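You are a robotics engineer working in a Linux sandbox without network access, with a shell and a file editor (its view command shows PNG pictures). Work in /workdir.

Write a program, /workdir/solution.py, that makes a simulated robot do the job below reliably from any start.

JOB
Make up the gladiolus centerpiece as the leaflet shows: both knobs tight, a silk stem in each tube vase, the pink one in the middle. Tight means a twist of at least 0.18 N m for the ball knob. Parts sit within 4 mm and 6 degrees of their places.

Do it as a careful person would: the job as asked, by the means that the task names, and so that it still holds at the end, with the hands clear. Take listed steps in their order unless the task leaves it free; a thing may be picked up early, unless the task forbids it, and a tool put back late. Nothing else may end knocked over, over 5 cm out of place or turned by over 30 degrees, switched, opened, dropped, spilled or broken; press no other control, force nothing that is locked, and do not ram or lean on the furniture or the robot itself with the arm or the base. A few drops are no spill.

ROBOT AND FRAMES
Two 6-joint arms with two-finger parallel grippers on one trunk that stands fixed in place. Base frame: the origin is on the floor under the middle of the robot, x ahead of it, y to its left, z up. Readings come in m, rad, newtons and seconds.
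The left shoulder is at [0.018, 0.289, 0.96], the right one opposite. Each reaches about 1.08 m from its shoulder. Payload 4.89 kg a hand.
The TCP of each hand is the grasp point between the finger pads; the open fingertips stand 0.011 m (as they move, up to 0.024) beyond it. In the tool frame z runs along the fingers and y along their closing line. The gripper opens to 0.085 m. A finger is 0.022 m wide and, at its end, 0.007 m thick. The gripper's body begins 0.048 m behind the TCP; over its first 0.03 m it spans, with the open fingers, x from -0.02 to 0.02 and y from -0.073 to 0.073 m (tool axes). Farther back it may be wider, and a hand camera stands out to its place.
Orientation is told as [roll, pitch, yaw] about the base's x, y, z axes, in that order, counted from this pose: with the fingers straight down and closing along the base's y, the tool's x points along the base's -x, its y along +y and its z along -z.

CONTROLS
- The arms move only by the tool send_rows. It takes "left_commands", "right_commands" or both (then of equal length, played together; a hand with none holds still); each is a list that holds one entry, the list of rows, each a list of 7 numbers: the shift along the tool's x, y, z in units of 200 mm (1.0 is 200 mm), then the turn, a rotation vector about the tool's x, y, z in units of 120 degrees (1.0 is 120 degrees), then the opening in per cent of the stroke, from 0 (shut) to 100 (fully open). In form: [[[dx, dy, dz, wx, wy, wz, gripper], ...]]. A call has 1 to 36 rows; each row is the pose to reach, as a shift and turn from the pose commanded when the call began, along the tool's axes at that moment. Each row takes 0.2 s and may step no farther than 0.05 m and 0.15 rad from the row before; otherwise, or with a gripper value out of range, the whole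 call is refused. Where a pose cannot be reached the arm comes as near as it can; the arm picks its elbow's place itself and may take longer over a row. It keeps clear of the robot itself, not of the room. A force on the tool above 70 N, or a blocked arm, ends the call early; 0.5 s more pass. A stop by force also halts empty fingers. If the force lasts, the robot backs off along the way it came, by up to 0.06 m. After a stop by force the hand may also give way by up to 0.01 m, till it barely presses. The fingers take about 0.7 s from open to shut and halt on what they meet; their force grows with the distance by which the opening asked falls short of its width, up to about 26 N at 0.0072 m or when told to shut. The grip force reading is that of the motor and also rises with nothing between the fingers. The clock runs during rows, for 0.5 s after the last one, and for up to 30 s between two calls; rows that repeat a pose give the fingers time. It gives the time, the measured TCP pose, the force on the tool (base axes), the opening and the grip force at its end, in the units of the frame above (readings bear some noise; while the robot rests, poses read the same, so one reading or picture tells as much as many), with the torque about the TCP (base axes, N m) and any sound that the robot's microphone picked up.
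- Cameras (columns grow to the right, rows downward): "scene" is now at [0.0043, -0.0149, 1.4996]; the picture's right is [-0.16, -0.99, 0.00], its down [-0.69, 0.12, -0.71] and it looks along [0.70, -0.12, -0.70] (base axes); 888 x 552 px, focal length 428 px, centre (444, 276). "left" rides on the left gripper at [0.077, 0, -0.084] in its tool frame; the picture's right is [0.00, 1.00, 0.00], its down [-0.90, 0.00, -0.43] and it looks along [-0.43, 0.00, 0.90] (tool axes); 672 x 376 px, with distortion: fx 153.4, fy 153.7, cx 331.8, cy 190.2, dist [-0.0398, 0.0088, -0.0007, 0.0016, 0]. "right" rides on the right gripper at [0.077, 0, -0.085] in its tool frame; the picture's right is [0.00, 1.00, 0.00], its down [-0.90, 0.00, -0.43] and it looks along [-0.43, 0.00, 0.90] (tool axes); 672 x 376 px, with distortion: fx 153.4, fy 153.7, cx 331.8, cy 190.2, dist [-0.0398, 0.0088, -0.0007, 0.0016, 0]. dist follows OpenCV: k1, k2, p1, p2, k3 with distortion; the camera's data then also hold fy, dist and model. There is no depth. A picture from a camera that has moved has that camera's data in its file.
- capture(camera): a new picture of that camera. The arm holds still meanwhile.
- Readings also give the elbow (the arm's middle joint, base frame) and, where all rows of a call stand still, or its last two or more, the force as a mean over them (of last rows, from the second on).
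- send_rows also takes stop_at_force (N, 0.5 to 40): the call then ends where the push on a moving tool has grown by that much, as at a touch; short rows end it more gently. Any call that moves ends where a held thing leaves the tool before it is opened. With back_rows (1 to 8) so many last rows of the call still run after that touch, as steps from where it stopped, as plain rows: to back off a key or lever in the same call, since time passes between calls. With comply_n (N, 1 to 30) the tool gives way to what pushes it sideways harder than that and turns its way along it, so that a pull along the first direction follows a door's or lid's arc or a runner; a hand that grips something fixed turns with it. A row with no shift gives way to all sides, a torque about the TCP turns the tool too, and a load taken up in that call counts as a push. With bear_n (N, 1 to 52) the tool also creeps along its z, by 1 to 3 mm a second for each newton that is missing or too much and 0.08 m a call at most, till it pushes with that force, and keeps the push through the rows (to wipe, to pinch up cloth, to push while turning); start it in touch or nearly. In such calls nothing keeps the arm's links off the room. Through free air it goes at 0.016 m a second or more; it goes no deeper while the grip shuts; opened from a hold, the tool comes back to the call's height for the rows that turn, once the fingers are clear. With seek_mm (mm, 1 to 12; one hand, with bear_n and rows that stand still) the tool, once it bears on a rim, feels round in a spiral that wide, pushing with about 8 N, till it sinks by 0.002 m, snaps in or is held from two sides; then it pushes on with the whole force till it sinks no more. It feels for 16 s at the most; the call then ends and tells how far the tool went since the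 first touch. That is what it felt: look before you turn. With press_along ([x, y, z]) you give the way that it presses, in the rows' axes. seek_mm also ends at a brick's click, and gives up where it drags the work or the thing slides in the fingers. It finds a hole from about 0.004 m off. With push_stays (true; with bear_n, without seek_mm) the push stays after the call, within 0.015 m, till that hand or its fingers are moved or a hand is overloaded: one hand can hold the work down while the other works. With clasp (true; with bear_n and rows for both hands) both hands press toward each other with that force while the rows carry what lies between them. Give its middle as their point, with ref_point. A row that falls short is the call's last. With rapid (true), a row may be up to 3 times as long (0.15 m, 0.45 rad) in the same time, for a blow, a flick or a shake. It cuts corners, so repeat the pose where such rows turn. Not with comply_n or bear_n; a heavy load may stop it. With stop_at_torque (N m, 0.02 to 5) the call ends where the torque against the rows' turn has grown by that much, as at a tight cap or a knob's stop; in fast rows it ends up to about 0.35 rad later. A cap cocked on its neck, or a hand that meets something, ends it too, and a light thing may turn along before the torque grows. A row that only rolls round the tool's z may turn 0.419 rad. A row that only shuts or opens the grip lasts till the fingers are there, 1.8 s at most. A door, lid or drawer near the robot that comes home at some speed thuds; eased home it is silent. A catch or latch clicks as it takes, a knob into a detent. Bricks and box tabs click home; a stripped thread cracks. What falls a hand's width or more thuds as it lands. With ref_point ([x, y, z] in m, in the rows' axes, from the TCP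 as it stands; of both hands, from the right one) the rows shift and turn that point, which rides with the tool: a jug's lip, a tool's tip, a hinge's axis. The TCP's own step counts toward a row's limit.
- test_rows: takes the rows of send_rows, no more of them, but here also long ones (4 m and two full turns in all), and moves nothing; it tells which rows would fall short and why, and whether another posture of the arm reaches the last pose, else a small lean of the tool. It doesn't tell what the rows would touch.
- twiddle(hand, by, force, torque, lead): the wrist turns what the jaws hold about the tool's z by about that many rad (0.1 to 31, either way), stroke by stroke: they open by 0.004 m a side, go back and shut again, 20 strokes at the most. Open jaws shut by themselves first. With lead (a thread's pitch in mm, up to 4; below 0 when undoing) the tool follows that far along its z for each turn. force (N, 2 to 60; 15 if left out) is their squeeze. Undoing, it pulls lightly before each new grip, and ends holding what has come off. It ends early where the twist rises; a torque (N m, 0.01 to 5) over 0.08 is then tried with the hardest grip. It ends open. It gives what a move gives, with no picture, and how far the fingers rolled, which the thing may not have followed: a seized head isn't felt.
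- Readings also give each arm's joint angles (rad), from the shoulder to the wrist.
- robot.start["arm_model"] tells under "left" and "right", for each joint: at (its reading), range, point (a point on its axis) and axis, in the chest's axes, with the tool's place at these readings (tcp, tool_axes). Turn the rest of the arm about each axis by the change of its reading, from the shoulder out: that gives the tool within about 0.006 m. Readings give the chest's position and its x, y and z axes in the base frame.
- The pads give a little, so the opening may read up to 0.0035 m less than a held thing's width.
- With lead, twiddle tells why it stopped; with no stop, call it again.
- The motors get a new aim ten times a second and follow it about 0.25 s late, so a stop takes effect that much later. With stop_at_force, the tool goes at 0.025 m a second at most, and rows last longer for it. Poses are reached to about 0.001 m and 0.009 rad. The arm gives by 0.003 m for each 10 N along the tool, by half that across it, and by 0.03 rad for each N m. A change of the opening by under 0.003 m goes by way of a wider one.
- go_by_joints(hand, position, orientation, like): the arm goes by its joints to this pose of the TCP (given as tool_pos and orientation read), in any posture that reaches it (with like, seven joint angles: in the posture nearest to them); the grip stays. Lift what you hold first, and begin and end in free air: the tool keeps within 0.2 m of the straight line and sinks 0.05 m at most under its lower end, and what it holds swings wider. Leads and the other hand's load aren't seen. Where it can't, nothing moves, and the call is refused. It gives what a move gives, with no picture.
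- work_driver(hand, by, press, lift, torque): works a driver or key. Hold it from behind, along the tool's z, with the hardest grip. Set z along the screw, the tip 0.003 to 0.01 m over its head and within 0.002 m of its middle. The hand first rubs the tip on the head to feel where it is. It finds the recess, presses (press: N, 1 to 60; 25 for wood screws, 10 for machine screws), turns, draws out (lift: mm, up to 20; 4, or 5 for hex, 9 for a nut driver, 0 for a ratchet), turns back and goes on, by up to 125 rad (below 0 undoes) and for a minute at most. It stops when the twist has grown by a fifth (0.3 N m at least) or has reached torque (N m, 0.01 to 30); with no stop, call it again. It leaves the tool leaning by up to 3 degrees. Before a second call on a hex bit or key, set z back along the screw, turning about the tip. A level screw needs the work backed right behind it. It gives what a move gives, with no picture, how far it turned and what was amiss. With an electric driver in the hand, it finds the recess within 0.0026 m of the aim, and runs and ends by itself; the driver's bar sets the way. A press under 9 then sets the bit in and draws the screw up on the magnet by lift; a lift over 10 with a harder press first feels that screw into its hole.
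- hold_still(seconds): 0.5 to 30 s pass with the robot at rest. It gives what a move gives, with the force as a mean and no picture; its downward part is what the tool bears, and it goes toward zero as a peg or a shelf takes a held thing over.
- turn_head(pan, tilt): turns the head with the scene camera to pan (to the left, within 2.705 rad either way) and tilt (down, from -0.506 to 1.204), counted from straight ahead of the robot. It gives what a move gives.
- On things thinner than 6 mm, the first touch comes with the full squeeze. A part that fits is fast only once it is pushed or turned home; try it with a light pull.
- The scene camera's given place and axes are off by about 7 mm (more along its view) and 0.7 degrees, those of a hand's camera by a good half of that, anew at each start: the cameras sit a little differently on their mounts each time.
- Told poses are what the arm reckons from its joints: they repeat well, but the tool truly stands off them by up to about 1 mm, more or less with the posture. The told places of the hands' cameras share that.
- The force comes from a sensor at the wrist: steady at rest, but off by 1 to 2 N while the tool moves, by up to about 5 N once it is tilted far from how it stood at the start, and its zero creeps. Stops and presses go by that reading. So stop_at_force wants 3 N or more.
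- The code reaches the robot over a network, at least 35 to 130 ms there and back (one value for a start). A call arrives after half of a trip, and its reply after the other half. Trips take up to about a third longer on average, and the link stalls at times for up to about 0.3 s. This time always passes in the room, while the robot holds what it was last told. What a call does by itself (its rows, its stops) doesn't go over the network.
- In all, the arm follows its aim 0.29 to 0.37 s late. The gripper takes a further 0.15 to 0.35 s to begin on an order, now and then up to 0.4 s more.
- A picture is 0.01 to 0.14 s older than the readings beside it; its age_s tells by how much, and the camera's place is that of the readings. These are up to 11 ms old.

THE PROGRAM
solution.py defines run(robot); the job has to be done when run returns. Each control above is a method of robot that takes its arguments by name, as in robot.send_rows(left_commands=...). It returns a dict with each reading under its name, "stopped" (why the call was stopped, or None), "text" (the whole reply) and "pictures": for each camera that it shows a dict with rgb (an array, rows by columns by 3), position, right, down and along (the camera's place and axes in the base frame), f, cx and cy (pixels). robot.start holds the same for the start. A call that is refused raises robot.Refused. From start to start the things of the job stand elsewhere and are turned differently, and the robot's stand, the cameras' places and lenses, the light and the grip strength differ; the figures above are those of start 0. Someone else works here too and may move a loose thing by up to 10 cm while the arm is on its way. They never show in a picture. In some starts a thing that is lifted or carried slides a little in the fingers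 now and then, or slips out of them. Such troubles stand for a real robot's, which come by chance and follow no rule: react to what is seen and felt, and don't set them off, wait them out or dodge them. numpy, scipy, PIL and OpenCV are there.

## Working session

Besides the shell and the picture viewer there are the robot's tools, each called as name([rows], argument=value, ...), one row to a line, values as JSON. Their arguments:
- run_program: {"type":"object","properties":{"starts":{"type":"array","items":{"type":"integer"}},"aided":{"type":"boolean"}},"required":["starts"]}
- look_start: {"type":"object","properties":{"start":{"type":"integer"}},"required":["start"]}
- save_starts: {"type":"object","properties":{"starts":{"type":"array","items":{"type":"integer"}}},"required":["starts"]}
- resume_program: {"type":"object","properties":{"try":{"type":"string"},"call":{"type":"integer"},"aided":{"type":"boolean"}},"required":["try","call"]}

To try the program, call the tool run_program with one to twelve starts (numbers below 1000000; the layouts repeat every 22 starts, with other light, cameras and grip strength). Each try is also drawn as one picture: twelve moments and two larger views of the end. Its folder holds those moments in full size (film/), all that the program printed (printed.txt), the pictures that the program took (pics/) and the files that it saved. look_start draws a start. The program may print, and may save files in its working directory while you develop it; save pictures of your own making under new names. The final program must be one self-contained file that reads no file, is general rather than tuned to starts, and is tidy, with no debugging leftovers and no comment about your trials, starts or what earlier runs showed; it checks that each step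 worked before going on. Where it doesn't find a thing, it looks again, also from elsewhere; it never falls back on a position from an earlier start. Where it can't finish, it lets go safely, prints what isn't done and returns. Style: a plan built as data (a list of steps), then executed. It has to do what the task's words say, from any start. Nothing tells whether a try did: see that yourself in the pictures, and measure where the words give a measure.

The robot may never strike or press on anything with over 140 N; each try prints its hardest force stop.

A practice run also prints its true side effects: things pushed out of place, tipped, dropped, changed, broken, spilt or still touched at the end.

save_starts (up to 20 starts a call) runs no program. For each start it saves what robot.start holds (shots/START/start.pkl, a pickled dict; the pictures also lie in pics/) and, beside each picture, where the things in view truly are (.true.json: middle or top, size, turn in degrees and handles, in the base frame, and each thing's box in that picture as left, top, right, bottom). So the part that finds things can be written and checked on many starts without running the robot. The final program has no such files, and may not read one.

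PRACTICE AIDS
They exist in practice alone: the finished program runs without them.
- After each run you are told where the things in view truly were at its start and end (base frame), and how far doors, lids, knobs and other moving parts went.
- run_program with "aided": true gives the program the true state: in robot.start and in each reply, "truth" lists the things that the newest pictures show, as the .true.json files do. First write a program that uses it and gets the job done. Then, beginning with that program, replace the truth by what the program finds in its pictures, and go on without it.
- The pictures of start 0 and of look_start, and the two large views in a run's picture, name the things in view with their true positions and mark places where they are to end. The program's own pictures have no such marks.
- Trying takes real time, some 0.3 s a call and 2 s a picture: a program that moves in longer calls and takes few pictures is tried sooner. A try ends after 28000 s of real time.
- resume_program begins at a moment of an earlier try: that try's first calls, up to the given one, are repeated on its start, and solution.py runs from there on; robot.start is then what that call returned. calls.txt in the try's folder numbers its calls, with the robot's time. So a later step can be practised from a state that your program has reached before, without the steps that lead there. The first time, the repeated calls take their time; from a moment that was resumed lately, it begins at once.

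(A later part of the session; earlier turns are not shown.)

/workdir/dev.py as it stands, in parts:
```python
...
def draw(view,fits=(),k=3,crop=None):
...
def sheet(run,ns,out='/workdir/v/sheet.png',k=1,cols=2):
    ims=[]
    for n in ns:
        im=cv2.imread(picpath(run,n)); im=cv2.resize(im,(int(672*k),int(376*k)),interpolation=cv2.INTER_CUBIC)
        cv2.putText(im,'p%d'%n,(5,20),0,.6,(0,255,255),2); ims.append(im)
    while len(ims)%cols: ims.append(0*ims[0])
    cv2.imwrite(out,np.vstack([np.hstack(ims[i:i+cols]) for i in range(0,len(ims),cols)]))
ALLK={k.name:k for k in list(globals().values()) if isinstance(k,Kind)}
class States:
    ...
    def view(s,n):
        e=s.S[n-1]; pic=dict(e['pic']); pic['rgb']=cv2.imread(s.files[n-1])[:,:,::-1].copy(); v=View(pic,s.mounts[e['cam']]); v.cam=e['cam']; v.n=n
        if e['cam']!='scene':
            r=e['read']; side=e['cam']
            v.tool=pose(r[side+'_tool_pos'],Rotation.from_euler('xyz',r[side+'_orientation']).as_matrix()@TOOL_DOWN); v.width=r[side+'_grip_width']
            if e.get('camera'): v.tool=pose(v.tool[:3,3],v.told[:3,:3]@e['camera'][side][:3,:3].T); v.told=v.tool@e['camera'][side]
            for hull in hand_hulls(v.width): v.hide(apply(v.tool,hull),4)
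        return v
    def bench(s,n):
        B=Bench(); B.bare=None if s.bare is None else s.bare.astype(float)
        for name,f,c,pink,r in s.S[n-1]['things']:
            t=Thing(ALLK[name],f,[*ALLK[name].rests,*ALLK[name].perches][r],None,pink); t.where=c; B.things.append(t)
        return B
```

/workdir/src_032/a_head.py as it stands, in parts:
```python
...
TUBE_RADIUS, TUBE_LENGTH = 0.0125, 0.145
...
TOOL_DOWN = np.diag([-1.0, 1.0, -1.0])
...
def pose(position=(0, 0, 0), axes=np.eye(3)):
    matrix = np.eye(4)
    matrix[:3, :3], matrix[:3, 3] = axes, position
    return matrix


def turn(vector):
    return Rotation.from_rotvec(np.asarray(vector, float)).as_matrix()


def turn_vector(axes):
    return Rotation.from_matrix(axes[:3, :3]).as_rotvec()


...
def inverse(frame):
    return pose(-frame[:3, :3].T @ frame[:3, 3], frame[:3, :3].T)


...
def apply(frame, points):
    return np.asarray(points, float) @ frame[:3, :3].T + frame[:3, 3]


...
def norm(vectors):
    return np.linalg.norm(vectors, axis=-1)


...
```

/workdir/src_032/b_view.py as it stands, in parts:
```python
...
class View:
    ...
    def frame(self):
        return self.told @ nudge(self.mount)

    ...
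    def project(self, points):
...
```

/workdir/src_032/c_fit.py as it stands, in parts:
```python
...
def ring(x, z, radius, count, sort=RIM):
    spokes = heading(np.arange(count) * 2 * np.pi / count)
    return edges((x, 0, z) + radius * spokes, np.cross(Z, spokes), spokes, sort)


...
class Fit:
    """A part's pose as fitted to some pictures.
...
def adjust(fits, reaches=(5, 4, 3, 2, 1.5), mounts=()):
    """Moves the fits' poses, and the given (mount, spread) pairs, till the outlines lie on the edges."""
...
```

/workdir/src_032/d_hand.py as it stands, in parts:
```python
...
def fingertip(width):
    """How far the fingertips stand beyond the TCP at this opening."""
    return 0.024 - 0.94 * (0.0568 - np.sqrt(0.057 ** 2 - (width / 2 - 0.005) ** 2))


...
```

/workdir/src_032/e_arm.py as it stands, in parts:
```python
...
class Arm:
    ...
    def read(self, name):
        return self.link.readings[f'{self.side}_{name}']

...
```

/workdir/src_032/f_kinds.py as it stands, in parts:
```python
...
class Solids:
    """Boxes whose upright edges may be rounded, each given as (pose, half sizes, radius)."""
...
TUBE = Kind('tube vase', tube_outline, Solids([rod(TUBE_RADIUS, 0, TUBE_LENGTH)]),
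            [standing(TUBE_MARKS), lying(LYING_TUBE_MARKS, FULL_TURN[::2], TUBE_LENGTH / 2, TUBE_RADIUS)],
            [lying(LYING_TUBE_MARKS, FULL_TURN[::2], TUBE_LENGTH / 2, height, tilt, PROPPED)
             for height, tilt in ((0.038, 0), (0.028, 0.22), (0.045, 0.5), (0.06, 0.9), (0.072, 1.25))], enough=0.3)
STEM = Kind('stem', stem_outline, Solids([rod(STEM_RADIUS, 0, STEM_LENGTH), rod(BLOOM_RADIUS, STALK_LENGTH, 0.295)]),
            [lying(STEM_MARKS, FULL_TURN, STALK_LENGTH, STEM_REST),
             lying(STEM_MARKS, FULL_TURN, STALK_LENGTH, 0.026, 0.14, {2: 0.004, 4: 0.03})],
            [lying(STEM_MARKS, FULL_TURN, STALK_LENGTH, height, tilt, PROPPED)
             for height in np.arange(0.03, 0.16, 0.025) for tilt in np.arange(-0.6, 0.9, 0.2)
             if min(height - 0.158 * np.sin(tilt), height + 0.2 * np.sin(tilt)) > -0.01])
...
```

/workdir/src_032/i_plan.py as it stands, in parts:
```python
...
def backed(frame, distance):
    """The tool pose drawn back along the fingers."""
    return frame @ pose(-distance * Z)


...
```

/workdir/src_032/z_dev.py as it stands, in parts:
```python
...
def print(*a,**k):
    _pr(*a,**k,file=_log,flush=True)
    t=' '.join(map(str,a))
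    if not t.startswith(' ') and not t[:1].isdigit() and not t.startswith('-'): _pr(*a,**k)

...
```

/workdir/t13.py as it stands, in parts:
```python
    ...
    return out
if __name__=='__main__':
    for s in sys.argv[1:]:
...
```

View /workdir/runs/032_start16/film.png

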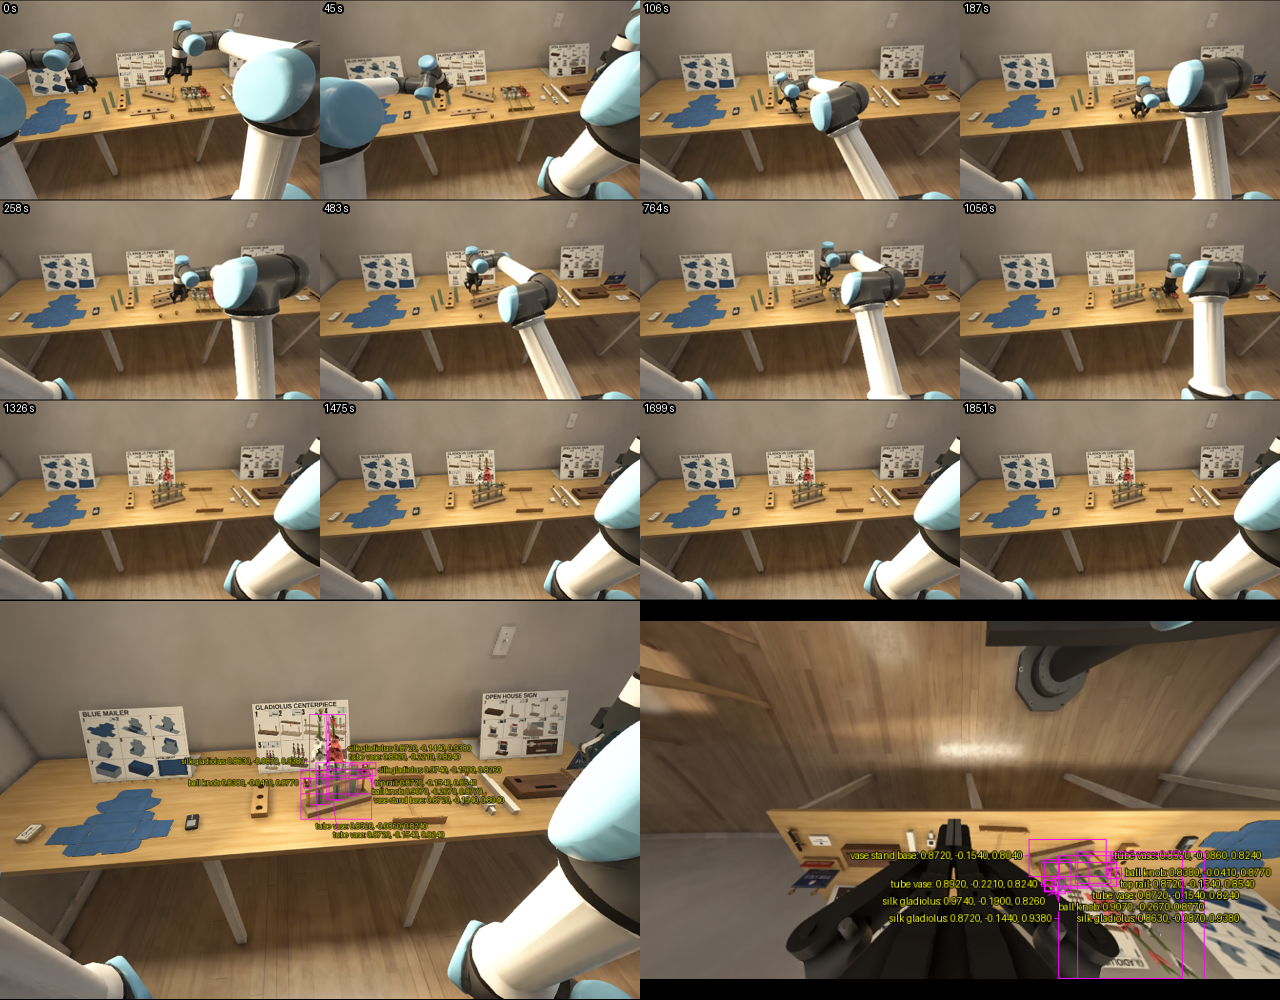

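```bash
cd /workdir && cat > t50.py <<'EOF'
exec(open('dev.py').read())
import sys
sheet(sys.argv[1],list(map(int,sys.argv[2].split(','))),k=float(sys.argv[3]) if len(sys.argv)>3 else 1)
EOF
python3 t50.py 032_start16 85,90,91,92,93,95 1.2
```

```text
(no output)
```

View /workdir/v/sheet.png

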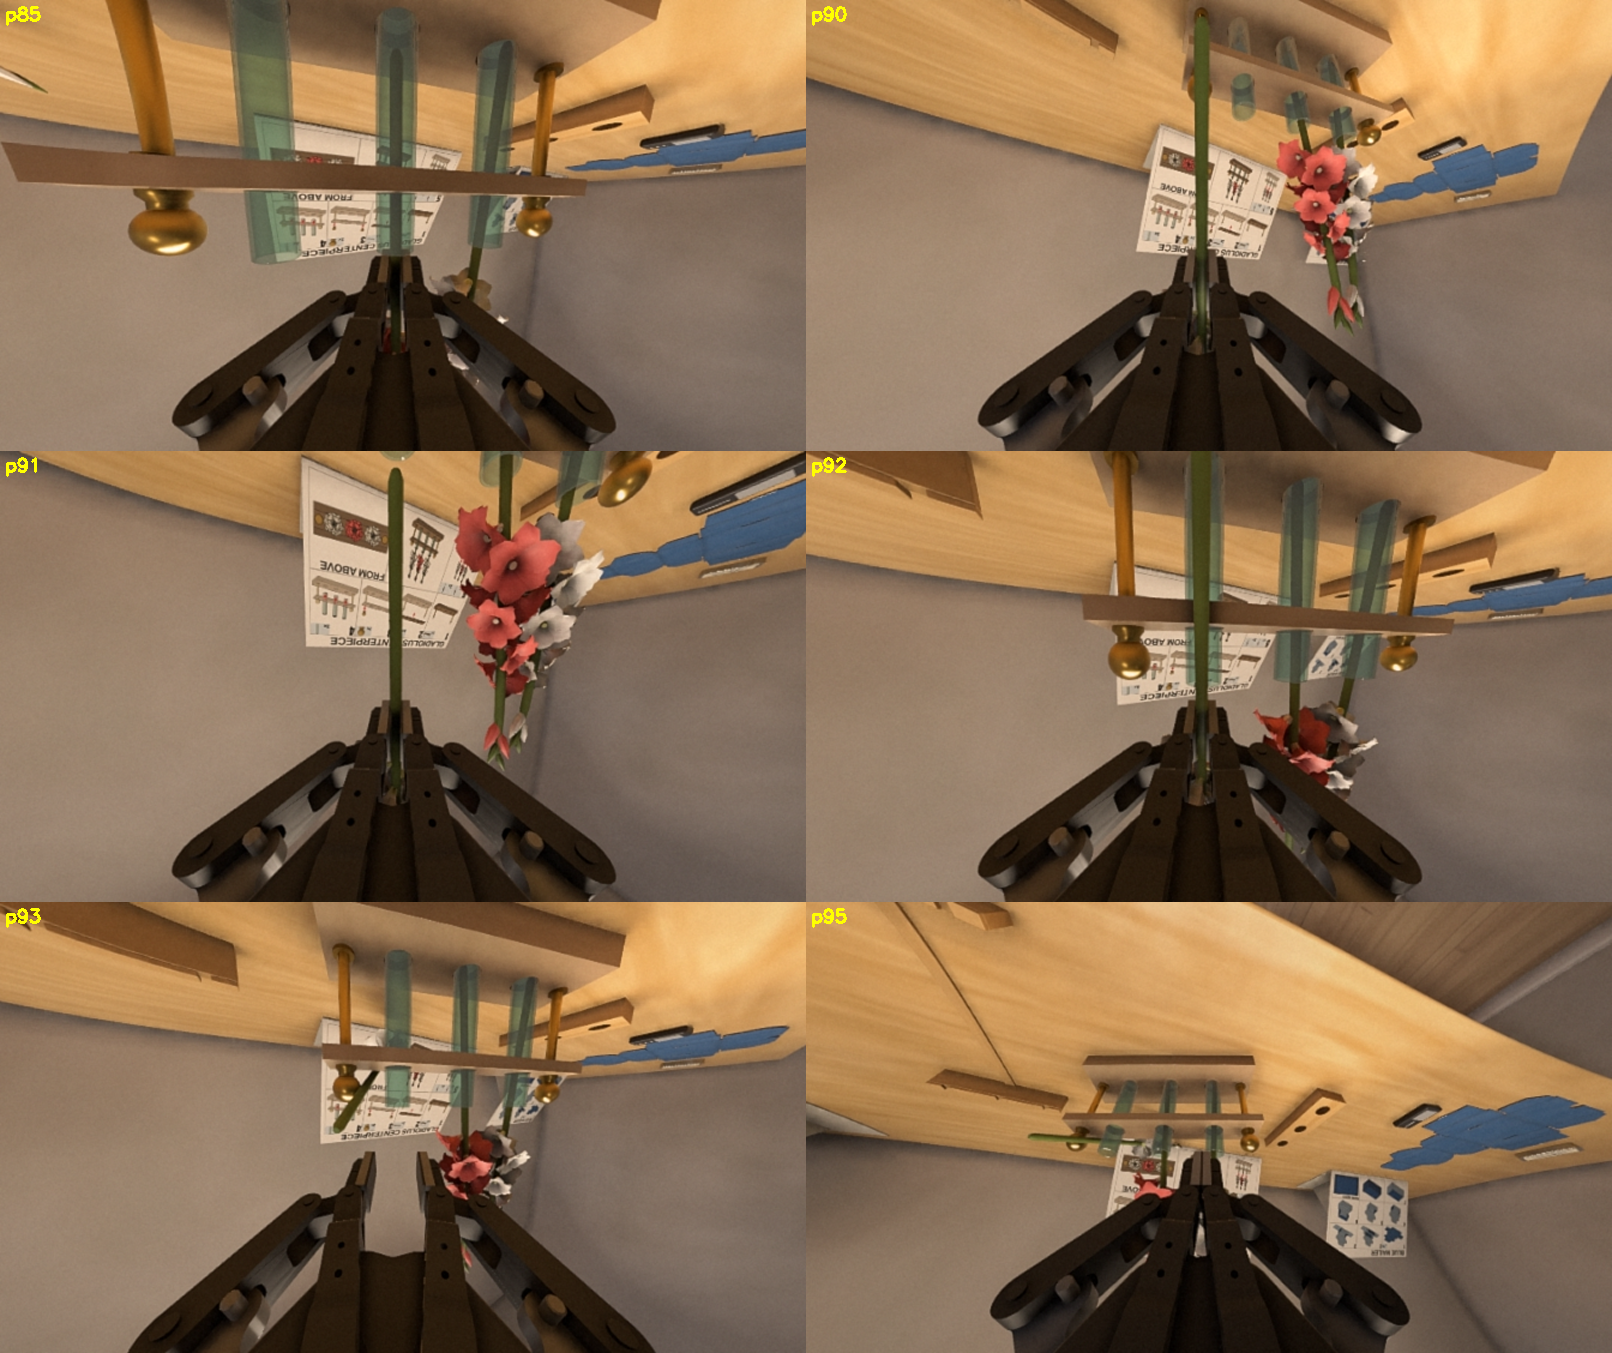

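```bash
cd /workdir && cat > t51.py <<'EOF'
exec(open('dev.py').read())
import sys
run=sys.argv[1]; S=States(run); ims=[]
for n in map(int,sys.argv[2].split(',')):
    v=S.view(n); B=S.bench(n); t=[t for t in B.things if t.where in('left','right')][0]
    e=S.S[n-1]; fr=t.frame
    im=draw(v,k=4,crop=(300,0,364,230))
    for z in (0,):
        p=v.project(apply(fr,z*Z)); cv2.circle(im,(int((p[0]+.5-300)*4),int((p[1]+.5)*4)),3,(0,0,255),-1)
    cv2.putText(im,'p%d'%n,(5,20),0,.6,(0,255,255),2); ims.append(im)
    pads=backed(v.tool,.012-fingertip(v.width)); out=[]
    for a in (-.2,-.1,0,.1,.2):
        f=adjust([Fit(STEM,pads@pose(axes=turn(Y*a))@inverse(pads)@fr,[v],{0:.01,1:.0007,2:.001,3:.008,4:.1,5:.008},Solids([]),pads)],(9,6,4,3,2,1.5))
        d=inverse(pads)@f.frame@inverse(fr)@pads; out.append('a%.2f x%.1f r%.3f'%(f.agreement,d[0,3]*1000,turn_vector(d)[1]))
    print(n,' | '.join(out))
cv2.imwrite('v/a.png',np.hstack(ims))
EOF
python3 t51.py 032_start16 82,83,84,89,90,91
```

```text
82 a0.91 x6.9 r-0.073 | a0.91 x3.3 r-0.032 | a0.93 x0.8 r-0.001 | a0.93 x-1.7 r0.029 | a0.93 x-4.2 r0.064
83 a0.78 x3.0 r-0.107 | a0.78 x1.2 r-0.057 | a0.93 x2.2 r-0.030 | a0.93 x-0.4 r0.002 | a0.91 x-3.3 r0.039
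84 a0.77 x-3.1 r-0.190 | a0.93 x5.1 r-0.061 | a0.93 x2.1 r-0.026 | a0.93 x-0.9 r0.010 | a0.93 x-4.8 r0.060
89 a0.93 x6.8 r-0.071 | a0.93 x2.9 r-0.027 | a0.93 x0.8 r-0.001 | a0.93 x-1.5 r0.028 | a0.93 x-4.2 r0.063
90 a0.87 x12.5 r0.014 | a0.90 x8.3 r0.061 | a0.77 x1.1 r0.077 | a0.79 x-0.8 r0.106 | a0.77 x-1.8 r0.129
91 a0.56 x8.5 r-0.099 | a0.61 x-2.5 r-0.098 | a0.79 x0.5 r0.062 | a0.77 x-1.1 r0.088 | a0.78 x-2.5 r0.110
```

View /workdir/v/a.png

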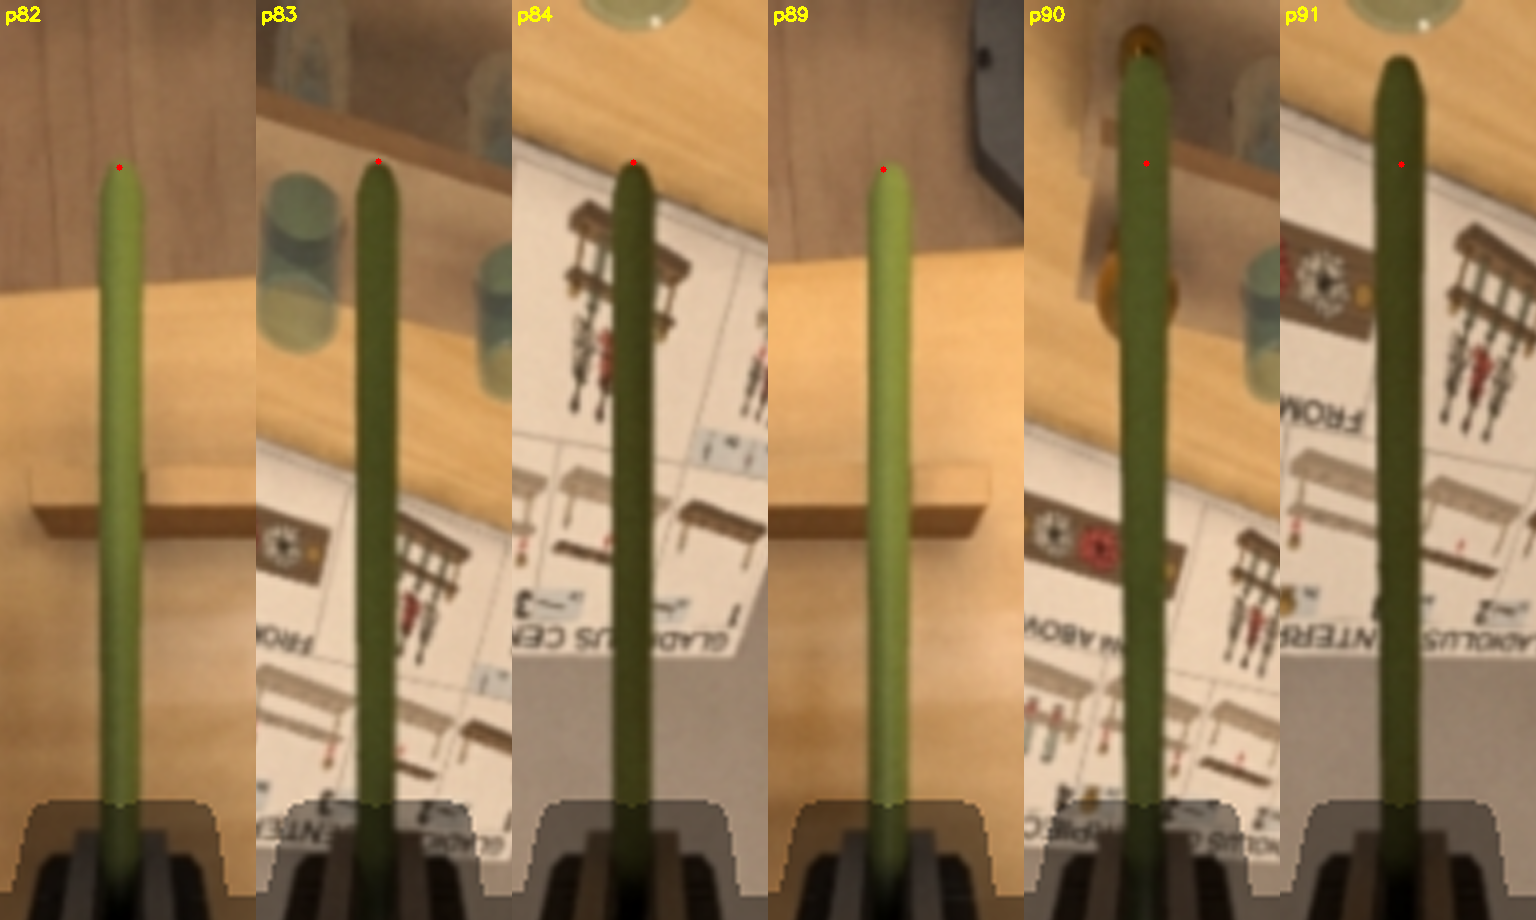

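```bash
cd /workdir && cat > t52.py <<'EOF'
exec(open('dev.py').read())
import sys,re
# all in-hand pictures with notable shift or low agreement
for f in sorted(glob.glob('runs/03[02]_start*/log.txt')):
    kind=None
    for ln in open(f):
        m=re.search(r'take (\w+)',ln)
        if m: kind=m.group(1)
        m=re.search(r'in hand p(\d+) a([\d.]+)(?:/([\d.]+))? n(\d+) \[(.*?)\] \[(.*?)\]',ln)
        if m:
            a=float(m.group(2)); n=int(m.group(4)); d=np.array(m.group(5).split(),float); r=np.array(m.group(6).split(),float)
            if n>0 and (a<dict(stem=.85,tube=.55,knob=.45,rail=.55).get(kind,.5) or norm(d)>(3.5 if kind!='tube' else 6) or norm(r)>40): print(f[5:-8],kind,ln.strip()[:110])
EOF
python3 t52.py | cut -c1-130 | head -90
```

```text
030_start10 tube 699.0   in hand p45 a0.67/0.69 n65 [-7.7  0.3  0.2] [ 2. 43. -0.]
030_start10 tube 724.1   in hand p47 a0.63/0.65 n64 [-9.7  0.4  1.4] [ 2. 55. -0.]
030_start10 tube 733.1   in hand p48 a0.64/0.63 n64 [-9.6  0.5  0.8] [ 3. 54. -0.]
030_start10 tube 742.8   in hand p49 a0.71/0.66 n66 [-10.6   0.8   4.1] [ 4. 69. -0.]
030_start10 tube 752.2   in hand p50 a0.67/0.68 n64 [-8.4  0.9  0.6] [ 5. 48. -0.]
030_start10 tube 953.6   in hand p78 a0.28/0.28 n60 [ 1.  -0.2 -1.9] [-2. -8.  0.]
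030_start11 knob 161.9   in hand p23 a0.40/0.40 n6 [ 0.7 -0.1  0.7] [ 0.  0. -0.]
030_start11 knob 168.8   in hand p24 a0.60/0.36 n7 [-2.6  0.  -2.5] [-0. -0.  0.]
030_start11 knob 172.3   in hand p25 a0.60/0.60 n6 [-2.6  0.  -2.5] [-0. -0.  0.]
030_start11 tube 898.2   in hand p62 a0.68/0.72 n60 [-6.5  1.3 -1.5] [ 5. 30. -0.]
030_start11 tube 904.0   in hand p63 a0.85/0.83 n61 [-6.   1.3 -2.4] [ 6. 29. -0.]
030_start11 tube 909.4   in hand p64 a0.69/0.65 n61 [-6.4  1.2 -1.4] [ 5. 30. -0.]
030_start11 tube 980.7   in hand p71 a0.05/0.05 n59 [ 0.2  0.1 -0. ] [ 0. -1. -0.]
030_start11 tube 992.3   in hand p72 a0.21/0.21 n59 [ 0.2  0.1 -0. ] [ 0. -1. -0.]
030_start11 tube 1003.7   in hand p73 a0.10/0.14 n59 [ 0.2  0.1 -0. ] [ 0. -1. -0.]
030_start11 tube 1015.1   in hand p74 a0.17/0.15 n59 [ 0.2  0.1 -0. ] [ 0. -1. -0.]
030_start5 knob 165.5   in hand p22 a0.34/0.34 n7 [ 0.1  0.1 -0. ] [-0.  0.  0.]
030_start5 stem 952.8   in hand p70 a0.76/0.76 n52 [ 0.6  0.6 -0. ] [ 2. -2. -0.]
030_start5 stem 1005.9   in hand p77 a0.70/0.72 n52 [ 0.4 -0.4  0.3] [-1. -3.  0.]
030_start6 rail 97.0   in hand p13 a0.50/0.55 n108 [0.2 1.3 0.2] [ 1.  7. -6.]
030_start6 stem 1039.2   in hand p86 a0.60/0.67 n52 [ 0.4  2.1 -0. ] [ 9. -1. -0.]
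030_start7 rail 93.4   in hand p13 a0.54/0.56 n111 [0.4 0.5 0.3] [0. 3. 0.]
030_start7 knob 683.0   in hand p75 a0.44/0.44 n7 [-0.2  0.  -0.4] [-0. -0. -0.]
030_start8 knob 142.0   in hand p20 a0.40/0.40 n6 [0.2 0.  0.2] [-0.  0.  0.]
030_start8 knob 150.2   in hand p21 a0.40/0.40 n6 [ 2.  -0.   2.1] [-0.  0.  0.]
030_start8 knob 419.8   in hand p31 a0.33/0.33 n5 [0. 0. 0.] [0. 0. 0.]
030_start8 stem 966.5   in hand p79 a0.66/0.66 n52 [-0.5 -0.5 -0.5] [-3.  4.  0.]
030_start9 rail 98.7   in hand p13 a0.51/0.49 n102 [-0.1  0.2  0.9] [ 0. -3.  2.]
030_start9 knob 452.4   in hand p33 a0.40/0.40 n6 [-0.3 -0.  -0.3] [ 0. -0. -0.]
030_start9 stem 976.3   in hand p77 a0.63/0.64 n52 [-0.2  0.6  0. ] [ 3.  1. -0.]
032_start11 knob 681.5   in hand p72 a0.44/0.44 n12 [-1.1 -0.2 -0.4] [-0.  2. -0.]
032_start11 knob 733.2   in hand p76 a0.44/0.61 n14 [-0.6  0.4  1.7] [ 0.  6. -0.]
032_start11 tube 1499.0   in hand p112 a0.54/0.57 n37 [0.7 0.1 0.5] [-1. -3. -0.]
032_start11 tube 1695.2   in hand p126 a0.39/0.53 n70 [-6.3 -1.5 -1.8] [-8. 30.  0.]
032_start11 tube 1700.3   in hand p127 a0.57/0.89 n71 [ -7.7  -1.9 -11.3] [-12.  37.   0.]
032_start11 tube 1706.0   in hand p128 a0.77/0.89 n71 [-8.7 -1.8 -9.7] [-13.  44.   0.]
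032_start11 tube 1710.8   in hand p129 a0.61/0.68 n71 [-7.  -1.4 -1.9] [-8. 32.  0.]
032_start11 tube 1817.9   in hand p131 a0.39/0.71 n17 [-9.8 -2.  -2.2] [-16.  83.  -0.]
032_start11 tube 1827.7   in hand p132 a0.36/0.71 n17 [-10.   -2.2  -2.2] [-17.  83.  -0.]
032_start11 tube 1838.2   in hand p133 a0.48/0.73 n18 [-9.8 -2.  -1.7] [-16.  82.  -0.]
032_start11 tube 1847.7   in hand p134 a0.33/0.63 n18 [-9.7 -1.9 -1.7] [-15.  81.  -0.]
032_start12 tube 908.1   in hand p53 a0.46/0.46 n65 [-3.3 -0.3 -0.5] [-2. 17. -0.]
032_start12 tube 912.2   in hand p54 a0.38/0.34 n65 [-3.3 -0.4  2. ] [-2. 21. -0.]
032_start12 tube 918.7   in hand p55 a0.33/0.33 n35 [-3.3 -0.4  2. ] [-2. 21. -0.]
032_start12 tube 1133.3   in hand p78 a0.29/0.19 n25 [-2.3 -0.1 -1.7] [-1. 15. -0.]
032_start12 tube 1142.5   in hand p79 a0.29/0.15 n25 [-2.3 -0.1 -1.7] [-1. 15. -0.]
032_start12 tube 1149.4   in hand p80 a0.22/0.18 n24 [-2.3 -0.1 -1.7] [-1. 15. -0.]
032_start12 tube 1159.3   in hand p81 a0.22/0.26 n26 [-2.3 -0.1 -1.7] [-1. 15. -0.]
032_start12 tube 1167.8   in hand p82 a0.30/0.20 n25 [-2.3 -0.1 -1.7] [-1. 15. -0.]
032_start12 stem 1262.6   in hand p94 a0.93/0.93 n52 [-5.6  0.6 -1.9] [ 3. 27. -0.]
032_start12 stem 1268.8   in hand p95 a0.72/0.92 n44 [-7.3  0.6 -1.8] [ 2. 36. -0.]
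032_start13 stem 1012.2   in hand p74 a0.81/0.81 n52 [-2.9  0.6 -1.4] [ 2. 15. -0.]
032_start16 tube 854.5   in hand p53 a0.21/0.12 n19 [-0.4 -0.2 -0. ] [-1.  7.  0.]
032_start16 tube 864.2   in hand p54 a0.15/0.18 n19 [-0.4 -0.2 -0. ] [-1.  7.  0.]
032_start16 tube 874.0   in hand p55 a0.17/0.12 n19 [-0.4 -0.2 -0. ] [-1.  7.  0.]
032_start16 tube 883.8   in hand p56 a0.15/0.27 n19 [-0.4 -0.2 -0. ] [-1.  7.  0.]
032_start16 tube 893.1   in hand p57 a0.17/0.20 n21 [-0.4 -0.2 -0. ] [-1.  7.  0.]
032_start16 stem 1174.0   in hand p90 a0.70/0.71 n52 [-1.3  1.1  0. ] [ 4.  6. -0.]
032_start16 stem 1178.4   in hand p91 a0.76/0.75 n52 [-1.3  0.9 -0.1] [ 3.  6. -0.]
032_start17 stem 1075.7   in hand p75 a0.82/0.82 n52 [-1.6  0.5 -0.9] [ 3.  7. -0.]
032_start20 stem 1117.5   in hand p85 a0.79/0.78 n52 [-0.5  0.3 -0.9] [ 0.  3. -0.]
032_start20 stem 1174.6   in hand p92 a0.75/0.76 n52 [-0.   0.3 -0.6] [ 2.  2. -0.]
032_start7 knob 183.6   in hand p22 a0.35/0.35 n13 [-0.3  0.  -0.1] [ 0.  1. -0.]
032_start7 tube 906.5   in hand p63 a0.45/0.45 n69 [-2.5  0.9 -0.6] [ 5. 13. -0.]
032_start7 tube 916.0   in hand p64 a0.40/0.47 n69 [-2.7  0.9 -0.4] [ 4. 11. -0.]
032_start7 tube 919.7   in hand p65 a0.46/0.51 n69 [-3.   1.   0.4] [ 4. 14. -0.]
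032_start7 tube 968.3   in hand p67 a0.64/0.18 n19 [-5.   0.8  6.1] [ 4. 32. -0.]
032_start7 tube 977.1   in hand p68 a0.55/0.71 n30 [-6.3  1.5  5.2] [ 8. 38. -0.]
032_start7 tube 984.9   in hand p69 a0.66/0.68 n30 [-6.   1.   3.8] [ 5. 34. -0.]
032_start7 tube 994.1   in hand p70 a0.60/0.68 n28 [-6.8  0.8  3.9] [ 4. 38. -0.]
032_start7 tube 1002.8   in hand p71 a0.67/0.65 n29 [-8.   0.4  3.4] [ 2. 44. -0.]
032_start7 stem 1100.9   in hand p84 a0.91/0.91 n52 [-3.4  0.8 -2.1] [ 3. 18. -0.]
032_start7 stem 1155.8   in hand p90 a0.82/0.86 n52 [-1.  -0.2 -0.3] [-3.  6. -0.]
032_start7 stem 1160.8   in hand p91 a0.65/0.63 n52 [0.4 0.2 0.8] [ 1. -3. -0.]
```

```bash
cd /workdir && echo ---11; awk '/STEP stand a tube vase in the near/{f=1} /STEP put a white stem in the far/{f=0} f' runs/032_start11/log.txt | cut -c1-150; echo ---12; awk '/STEP stand a tube vase in the far/{f=1} /STEP stand a tube vase in the near/{f=0} f' runs/032_start12/log.txt | cut -c1-150
```

```text
---11
1581.8 STEP stand a tube vase in the near hole call 474 cpu 160
1581.8  take tube vase left c2.6 p0.80 x-0.004 r0.00 (1.0247 0.0013 0.7400 y0.0) -> (0.7205 -0.0627 0.7520 y145.5) cpu 160
1586.3   confirm p121 tube vase True a0.85 n96 d1.1 (1.0257 0.0008 0.7400 y0.0)
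1595.2   confirm p122 tube vase True a0.92 n96 d0.2 (1.0258 0.0007 0.7400 y0.0)
1600.7   gripped w0.0244 23.5 [ 0.7  0.4 -0.8] call 483
1604.0   in hand p123 a0.70/0.70 n67 [-3.   0.2  0.8] [ 1. 17. -0.]
1609.8   in hand p124 a0.80/0.82 n67 [-3.5  0.2  1.4] [ 2. 18. -0.]
1609.8   confirm p124 stand True a0.82 n139 d0.9 (0.7785 -0.1029 0.7400 y145.6)
1614.1   in hand p125 a0.57/0.58 n67 [-3.2  0.2 -1.6] [ 2. 16. -0.]
1614.1   confirm p125 stand True a0.81 n88 d0.0 (0.7785 -0.1029 0.7400 y145.6)
1623.1   lower to 0.096: True 0.1225 [ 0.8  0.5 -0.2]
1626.8   lower to 0.096: True 0.1229 [-0.2  0.4 -0.1]
1630.5   lower to 0.096: True 0.1226 [ 1.  -1.6  0.1]
1634.1   lower to 0.096: True 0.1228 [ 1.6 -0.7  0.5]
1637.9   lower to 0.096: True 0.1227 [1.1 0.9 0.2]
1641.7   lower to 0.096: True 0.1231 [ 2.1  1.3 -0.6]
1645.4   lower to 0.096: True 0.1228 [0.7 0.3 0.2]
1649.3   lower to 0.096: True 0.1229 [ 1.1 -0.2  0.1]
1653.0   lower to 0.096: True 0.1228 [ 0.4 -1.6 -0.5]
1656.8   lower to 0.096: True 0.1231 [ 0.8 -2.  -0.9]
1660.5   lower to 0.096: True 0.1228 [ 0.7 -0.7 -0.4]
1664.2   lower to 0.096: True 0.1231 [ 1.7 -0.1  0.1]
1668.0   lower to 0.096: True 0.1230 [ 1.4  0.8 -0.7]
1671.8   lower to 0.096: True 0.1229 [ 2.1  2.1 -0.2]
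1675.5   lower to 0.096: True 0.1230 [1.4 0.7 0.2]
1679.3   lower to 0.096: True 0.1228 [ 0.9  1.9 -0.3]
1683.1   lower to 0.096: True 0.1225 [ 2.   1.6 -0.4]
1686.8   lower to 0.096: True 0.1230 [1.3 0.3 0. ]
1690.5   lower to 0.096: True 0.1227 [ 1.3 -0.4  0.2]
1695.2   lower to 0.145: False 0.1447 [ 0.9  0.1 -2.3]
stand a tube vase in the near hole: the tube vase does not go through the rail
1695.2   in hand p126 a0.39/0.53 n70 [-6.3 -1.5 -1.8] [-8. 30.  0.]
1700.3   in hand p127 a0.57/0.89 n71 [ -7.7  -1.9 -11.3] [-12.  37.   0.]
1700.3   confirm p127 stand True a0.90 n134 d8.7 (0.7734 -0.1047 0.7400 y147.1)
1706.0   in hand p128 a0.77/0.89 n71 [-8.7 -1.8 -9.7] [-13.  44.   0.]
1706.0   confirm p128 stand True a0.85 n144 d0.8 (0.7740 -0.1052 0.7399 y147.0)
1710.8   in hand p129 a0.61/0.68 n71 [-7.  -1.4 -1.9] [-8. 32.  0.]
1710.8   confirm p129 stand True a0.87 n90 d0.1 (0.7740 -0.1051 0.7399 y147.0)
1720.2   lower to 0.096: True 0.1219 [ 1.8 -0.1 -0.1]
1725.2   lower to 0.096: False 0.0962 [ 0.7  0.4 -1.3]
1725.2   in hand p130 a0.65/0.66 n38 [ 2.1  0.2 -1.7] [ 0. -7. -0.]
1725.2   confirm p130 stand True a0.80 n83 d0.0 (0.7740 -0.1051 0.7399 y147.0)
1732.6   lower to 0.031: False 0.0306 [ 1.  -0.6 -1.9]
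1735.1   lower to 0.008: True 0.0286 [ 1.  -0.5 -0.3]
1738.7   lower to 0.008: True 0.0287 [ 1.6 -0.1 -1. ]
1742.2   lower to 0.008: True 0.0299 [ 1.6 -0.3 -3.8]
1745.7   lower to 0.008: True 0.0298 [ 0.1  0.6 -5. ]
1749.4   lower to 0.008: True 0.0285 [ 1.   0.1 -0.1]
1753.0   lower to 0.008: True 0.0284 [ 1.6 -0.2 -0.5]
1756.6   lower to 0.008: True 0.0284 [ 1.5  0.5 -0.7]
1759.9   lower to 0.008: True 0.0312 [ 3.9  1.5 -1.6]
1763.3   lower to 0.008: True 0.0329 [ 2.1  0.6 -4. ]
1766.7   lower to 0.008: True 0.0348 [ 0.   0.8 -4.6]
1770.2   lower to 0.008: True 0.0367 [ 1.4  0.7 -0.7]
1773.7   lower to 0.008: True 0.0364 [ 1.2  0.4 -0.2]
1777.4   lower to 0.008: True 0.0365 [1.  0.3 0.4]
1781.0   lower to 0.008: True 0.0361 [ 1.   0.5 -0.2]
1784.5   lower to 0.008: True 0.0362 [ 1.9 -0.2  0.3]
1788.0   lower to 0.008: True 0.0365 [2.  0.1 0.1]
1791.5   lower to 0.008: True 0.0367 [1.6 0.2 0.4]
1795.0   lower to 0.008: True 0.0369 [ 1.6 -0.2  0.2]
1798.7   lower to 0.008: True 0.0300 [ 1.   0.5 -1.8]
1800.0   lower to 0.008: True 0.0290 [ 1.7 -0.2 -0.2]
1809.1   lower to 0.008: True 0.0233 [ 1.8  0.  -0.4]
1817.9   in hand p131 a0.39/0.71 n17 [-9.8 -2.  -2.2] [-16.  83.  -0.]
1819.3   lower to 0.008: True 0.0224 [ 1.9 -0.5 -0.6]
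1827.7   in hand p132 a0.36/0.71 n17 [-10.   -2.2  -2.2] [-17.  83.  -0.]
1829.1   lower to 0.008: True 0.0220 [ 1.7  0.1 -0.1]
1838.2   in hand p133 a0.48/0.73 n18 [-9.8 -2.  -1.7] [-16.  82.  -0.]
1839.7   lower to 0.008: True 0.0219 [ 1.4 -0.3 -1.7]
1847.7   in hand p134 a0.33/0.63 n18 [-9.7 -1.9 -1.7] [-15.  81.  -0.]
1853.7   in place p135 tube vase True a0.74 n41 [ 0.4  1.  -0.3] a0.65 n43 [0.4 1.  6.7] a0.54 n58 [ 1.   0.8 17. ]
---12
 0.09/11 0.10/11 0.11/11 0.11/11 0.19/11 0.19/10 0.25/11 0.22/11 0.16/10 0.13/10 0.15/10 0.12/8 0.07/9 0.04/9 0.11/9 0.13/9 0.24/6 0.30/7 0.35/6 878.7
 878.7  take tube vase right c1.5 p0.20 x-0.001 r0.00 (0.7343 0.1198 0.7400 y0.0) -> (0.7807 -0.0490 0.7524 y-105.9) cpu 79
 884.4   confirm p50 tube vase True a0.91 n96 d0.3 (0.7346 0.1199 0.7400 y0.0)
 893.4   confirm p51 tube vase True a0.96 n96 d0.2 (0.7348 0.1199 0.7400 y0.0)
 898.5   gripped w0.0244 38.2 [0.8 0.3 1. ] call 238
 901.8   in hand p52 a0.58/0.58 n65 [-1.8 -0.1 -0.4] [-1. 10. -0.]
 908.1   in hand p53 a0.46/0.46 n65 [-3.3 -0.3 -0.5] [-2. 17. -0.]
 908.1   confirm p53 stand True a0.76 n190 d0.8 (0.7611 -0.1168 0.7403 y-106.0)
 912.2   in hand p54 a0.38/0.34 n65 [-3.3 -0.4  2. ] [-2. 21. -0.]
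 912.2   confirm p54 stand True a0.90 n143 d0.1 (0.7612 -0.1169 0.7402 y-106.0)
 918.7   lower to 0.096: False 0.0957 [ 0.6 -0.1 -0.4]
 918.7   in hand p55 a0.33/0.33 n35 [-3.3 -0.4  2. ] [-2. 21. -0.]
 918.7   confirm p55 stand True a0.82 n127 d0.3 (0.7613 -0.1168 0.7403 y-106.1)
 924.3   lower to 0.031: True 0.0424 [ 2.2 -0.8  1.1]
 926.8   lower to 0.008: True 0.0424 [ 1.7 -0.6  1. ]
 930.4   lower to 0.008: True 0.0427 [ 1.  -0.1  1.8]
 933.9   lower to 0.008: True 0.0427 [ 1.5 -0.6  1. ]
 936.3   !! call 260 stopped in row 3 (right hand): the held thing left the tool; the commanded pose is now the measured one [0.4501, 0.6294, 1.1507] 
stand a tube vase in the far hole: the tube vase has slipped out of the right hand
   best stand 0.45 ('(0.7604 -0.1155 0.7399 y74.8)', 0) 
 989.4   in place p64 tube vase True a0.69 n201 [ 0.5 -0.5 -0.7] a0.71 n200 [ 0.4 -0.4 -0.3] a0.39 n291 [ 0.5 -0.6 14.1]
   best tube holder 0.69 ('(0.8592 0.0947 0.7400 y0.1)', 0) 
   best tube vase 0.71 ('(0.8815 0.0129 0.7400 y0.0)', 0) 
   best tube vase 0.63 ('(0.7265 0.2021 0.7400 y0.0)', 0) 
   best stem 0.88 ('(0.6695 -0.4331 0.7772 b-4 t0.00)', 0) 
   best stem 0.81 ('(0.6638 -0.5087 0.7771 b-4 t0.00)', 0) 
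   best stem 0.80 ('(0.6582 -0.5825 0.7771 b-5 t0.00)', 0) PINK
 989.4 STEP stand a tube vase in the middle hole call 280 cpu 88
 989.4  take tube vase right c1.6 p0.20 x-0.001 r0.00 (0.7265 0.2021 0.7400 y0.0) -> (0.7604 -0.1155 0.7519 y-105.2) cpu 88
1003.6   confirm p65 tube vase True a0.91 n96 d1.1 (0.7273 0.2029 0.7400 y0.0)
1012.5   confirm p66 tube vase True a0.96 n96 d0.1 (0.7273 0.2030 0.7400 y0.0)
1017.9   gripped w0.0248 37.5 [1.  0.2 0.8] call 289
1021.2   in hand p67 a0.94/0.94 n67 [ 0.1 -0.3  0.1] [-1. -0.  0.]
1029.1   in hand p68 a0.90/0.90 n67 [ 0.1 -0.3  0.2] [-1. -1.  0.]
1029.1   confirm p68 stand True a0.73 n185 d0.4 (0.7603 -0.1158 0.7400 y-105.3)
1033.6   in hand p69 a0.82/0.81 n67 [ 0.4 -0.3 -0.6] [-2. -6.  0.]
1033.6   confirm p69 stand True a0.95 n152 d0.1 (0.7603 -0.1158 0.7399 y-105.3)
1043.3   lower to 0.096: True 0.1114 [ 1.3 -0.3  1.6]
1044.5   lower to 0.096: True 0.1114 [ 1.7 -0.5  0.8]
1054.0   lower to 0.096: False 0.0961 [ 0.7 -0.5 -0.1]
1054.0   in hand p70 a0.70/0.77 n37 [-0.2 -0.4  0.3] [-2.  1.  0.]
1054.0   confirm p70 stand True a0.89 n147 d0.2 (0.7604 -0.1159 0.7400 y-105.3)
1061.4   lower to 0.031: False 0.0308 [ 0.9 -0.8 -0.1]
1064.8   lower to 0.008: True 0.0125 [ 1.  -0.3  0.9]
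1070.5   in place p71 tube vase True a0.65 n51 [ 0.2  0.7 -0.2] a0.62 n51 [-2.4  1.4  2.6] a0.21 n53 [ 0.4  0.7 14. ]
```

```bash
cd /workdir && cat > t53.py <<'EOF'
exec(open('dev.py').read())
import sys
rows=[]
for arg in sys.argv[1:]:
    run,ns=arg.split(':'); S=States(run); ims=[]
    for n in map(int,ns.split(',')):
        v=S.view(n); B=S.bench(n+1); t=[t for t in B.things if t.where in('left','right')]
        e=S.S[n]; v2=S.view(n+1)
        if t and v2.cam==v.cam: t=t[0]; fr=v.tool@inverse(v2.tool)@t.frame
        else: t=[t for t in S.bench(n).things if t.where in('left','right')][0]; fr=t.frame
        im=draw(v,k=3,crop=(290,0,375,260))
        for p in v.project(apply(fr,t.kind.outline(apply(inverse(fr),v.eye))[:,:3])): cv2.circle(im,(int((p[0]+.5-290)*3),int((p[1]+.5)*3)),1,(0,0,255),-1)
        cv2.putText(im,'p%d'%n,(5,20),0,.6,(0,255,255),2); ims.append(im)
    rows+=ims
cv2.imwrite('v/a.png',np.hstack(rows))
EOF
python3 t53.py 032_start11:123,125,126,127 032_start12:52,53,54
```

```text
(no output)
```

View /workdir/v/a.png

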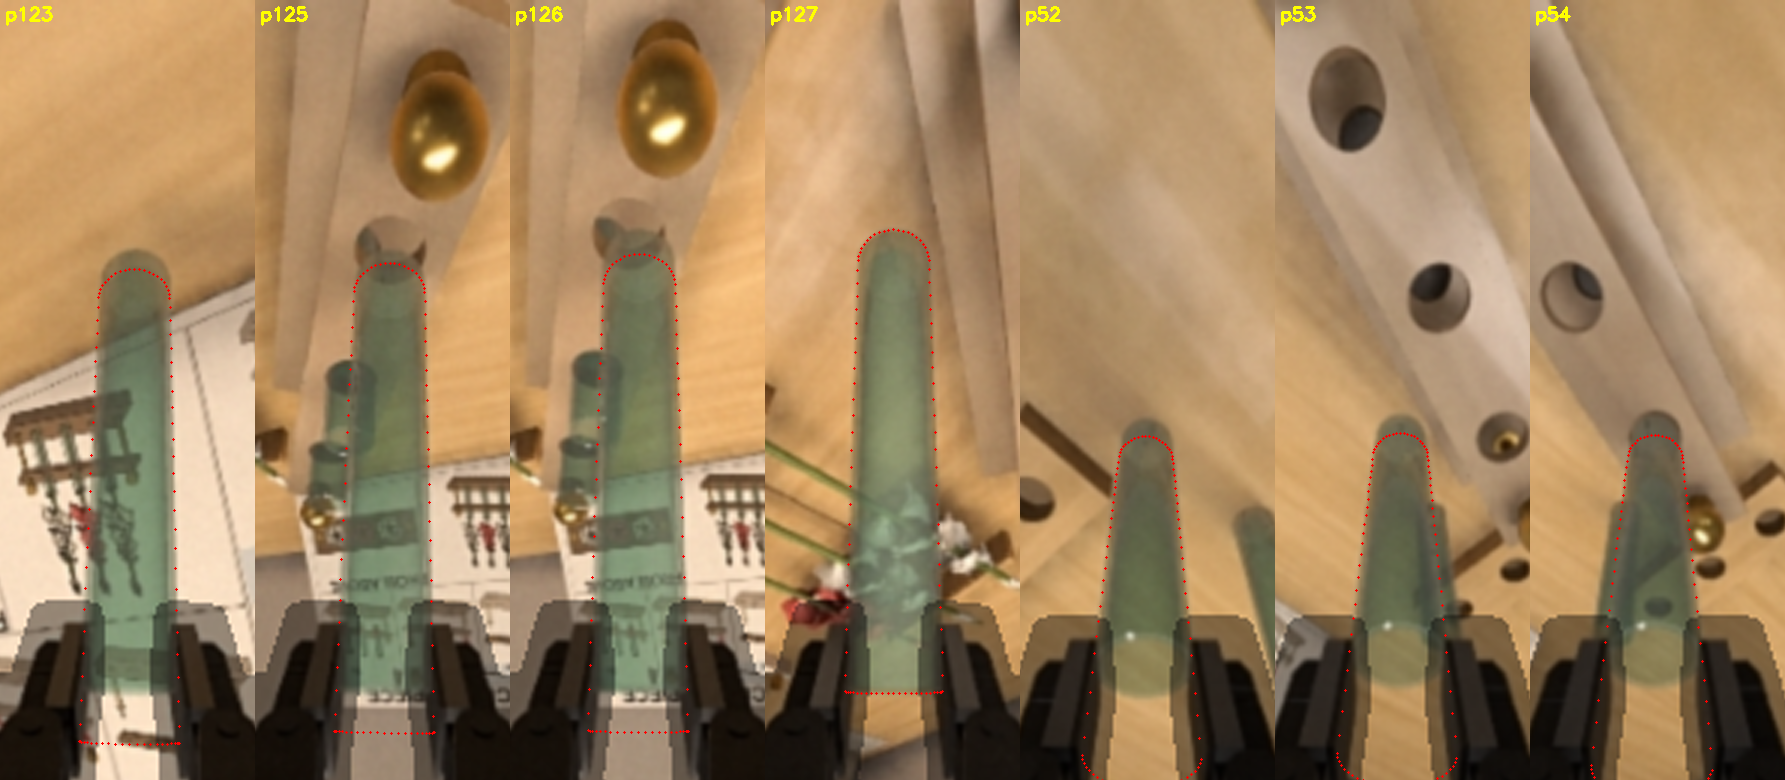

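```bash
cd /workdir && cat > t54.py <<'EOF'
exec(open('dev.py').read())
import sys,re
# list of in-hand pictures: (run, n, kind, pitch, first?) with as_gripped
def held(run):
    S=States(run); out=[]; first=None
    log=open(S.dir+'/log.txt').read(); ns=[int(n) for n in re.findall(r'in hand p(\d+)',log)]
    grips=[len(re.findall('gripped',log[:m.start()])) for m in re.finditer(r'in hand p(\d+)',log)]
    last=-1
    for n,g in zip(ns,grips):
        e=S.S[n-1]; t=[t for t in e['things'] if t[2]==e['cam']]
        if not t: continue
        r=e['read']; side=e['cam']; tool=pose(r[side+'_tool_pos'],Rotation.from_euler('xyz',r[side+'_orientation']).as_matrix()@TOOL_DOWN)
        t=t[-1]; local=inverse(tool)@t[1]
        if g!=last: first=local; last=g
        out.append((n,ALLK[t[0]],g,first,local))
    return S,out
if __name__=='__main__':
  tiles={}
  for run in ('032_start13','032_start18','032_start17','032_start7','032_start20'):
    S,H=held(run); seen=set()
    for n,k,g,first,local in H:
        if k is TUBE and g not in seen:
            seen.add(g); p=round(float(np.arctan2(first[0,2],-first[2,2])),1); v=S.view(n); fr=v.tool@first
            im=draw(v,k=4,crop=(300,180,365,300))
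            for q in v.project(apply(fr,ring(0,TUBE_LENGTH,TUBE_RADIUS,48)[:,:3])): cv2.circle(im,(int((q[0]+.5-300)*4),int((q[1]+.5-180)*4)),1,(0,0,255),-1)
            cv2.putText(im,'%s p%d %.1f'%(run[9:],n,p),(5,20),0,.6,(0,255,255),2); tiles[(abs(p),run,n)]=im
  ims=[tiles[k] for k in sorted(tiles)][:14]; ims+=[0*ims[0]]*(14-len(ims))
  cv2.imwrite('v/a.png',np.vstack([np.hstack(ims[:7]),np.hstack(ims[7:])]))
EOF
python3 t54.py
```

```text
(no output)
```

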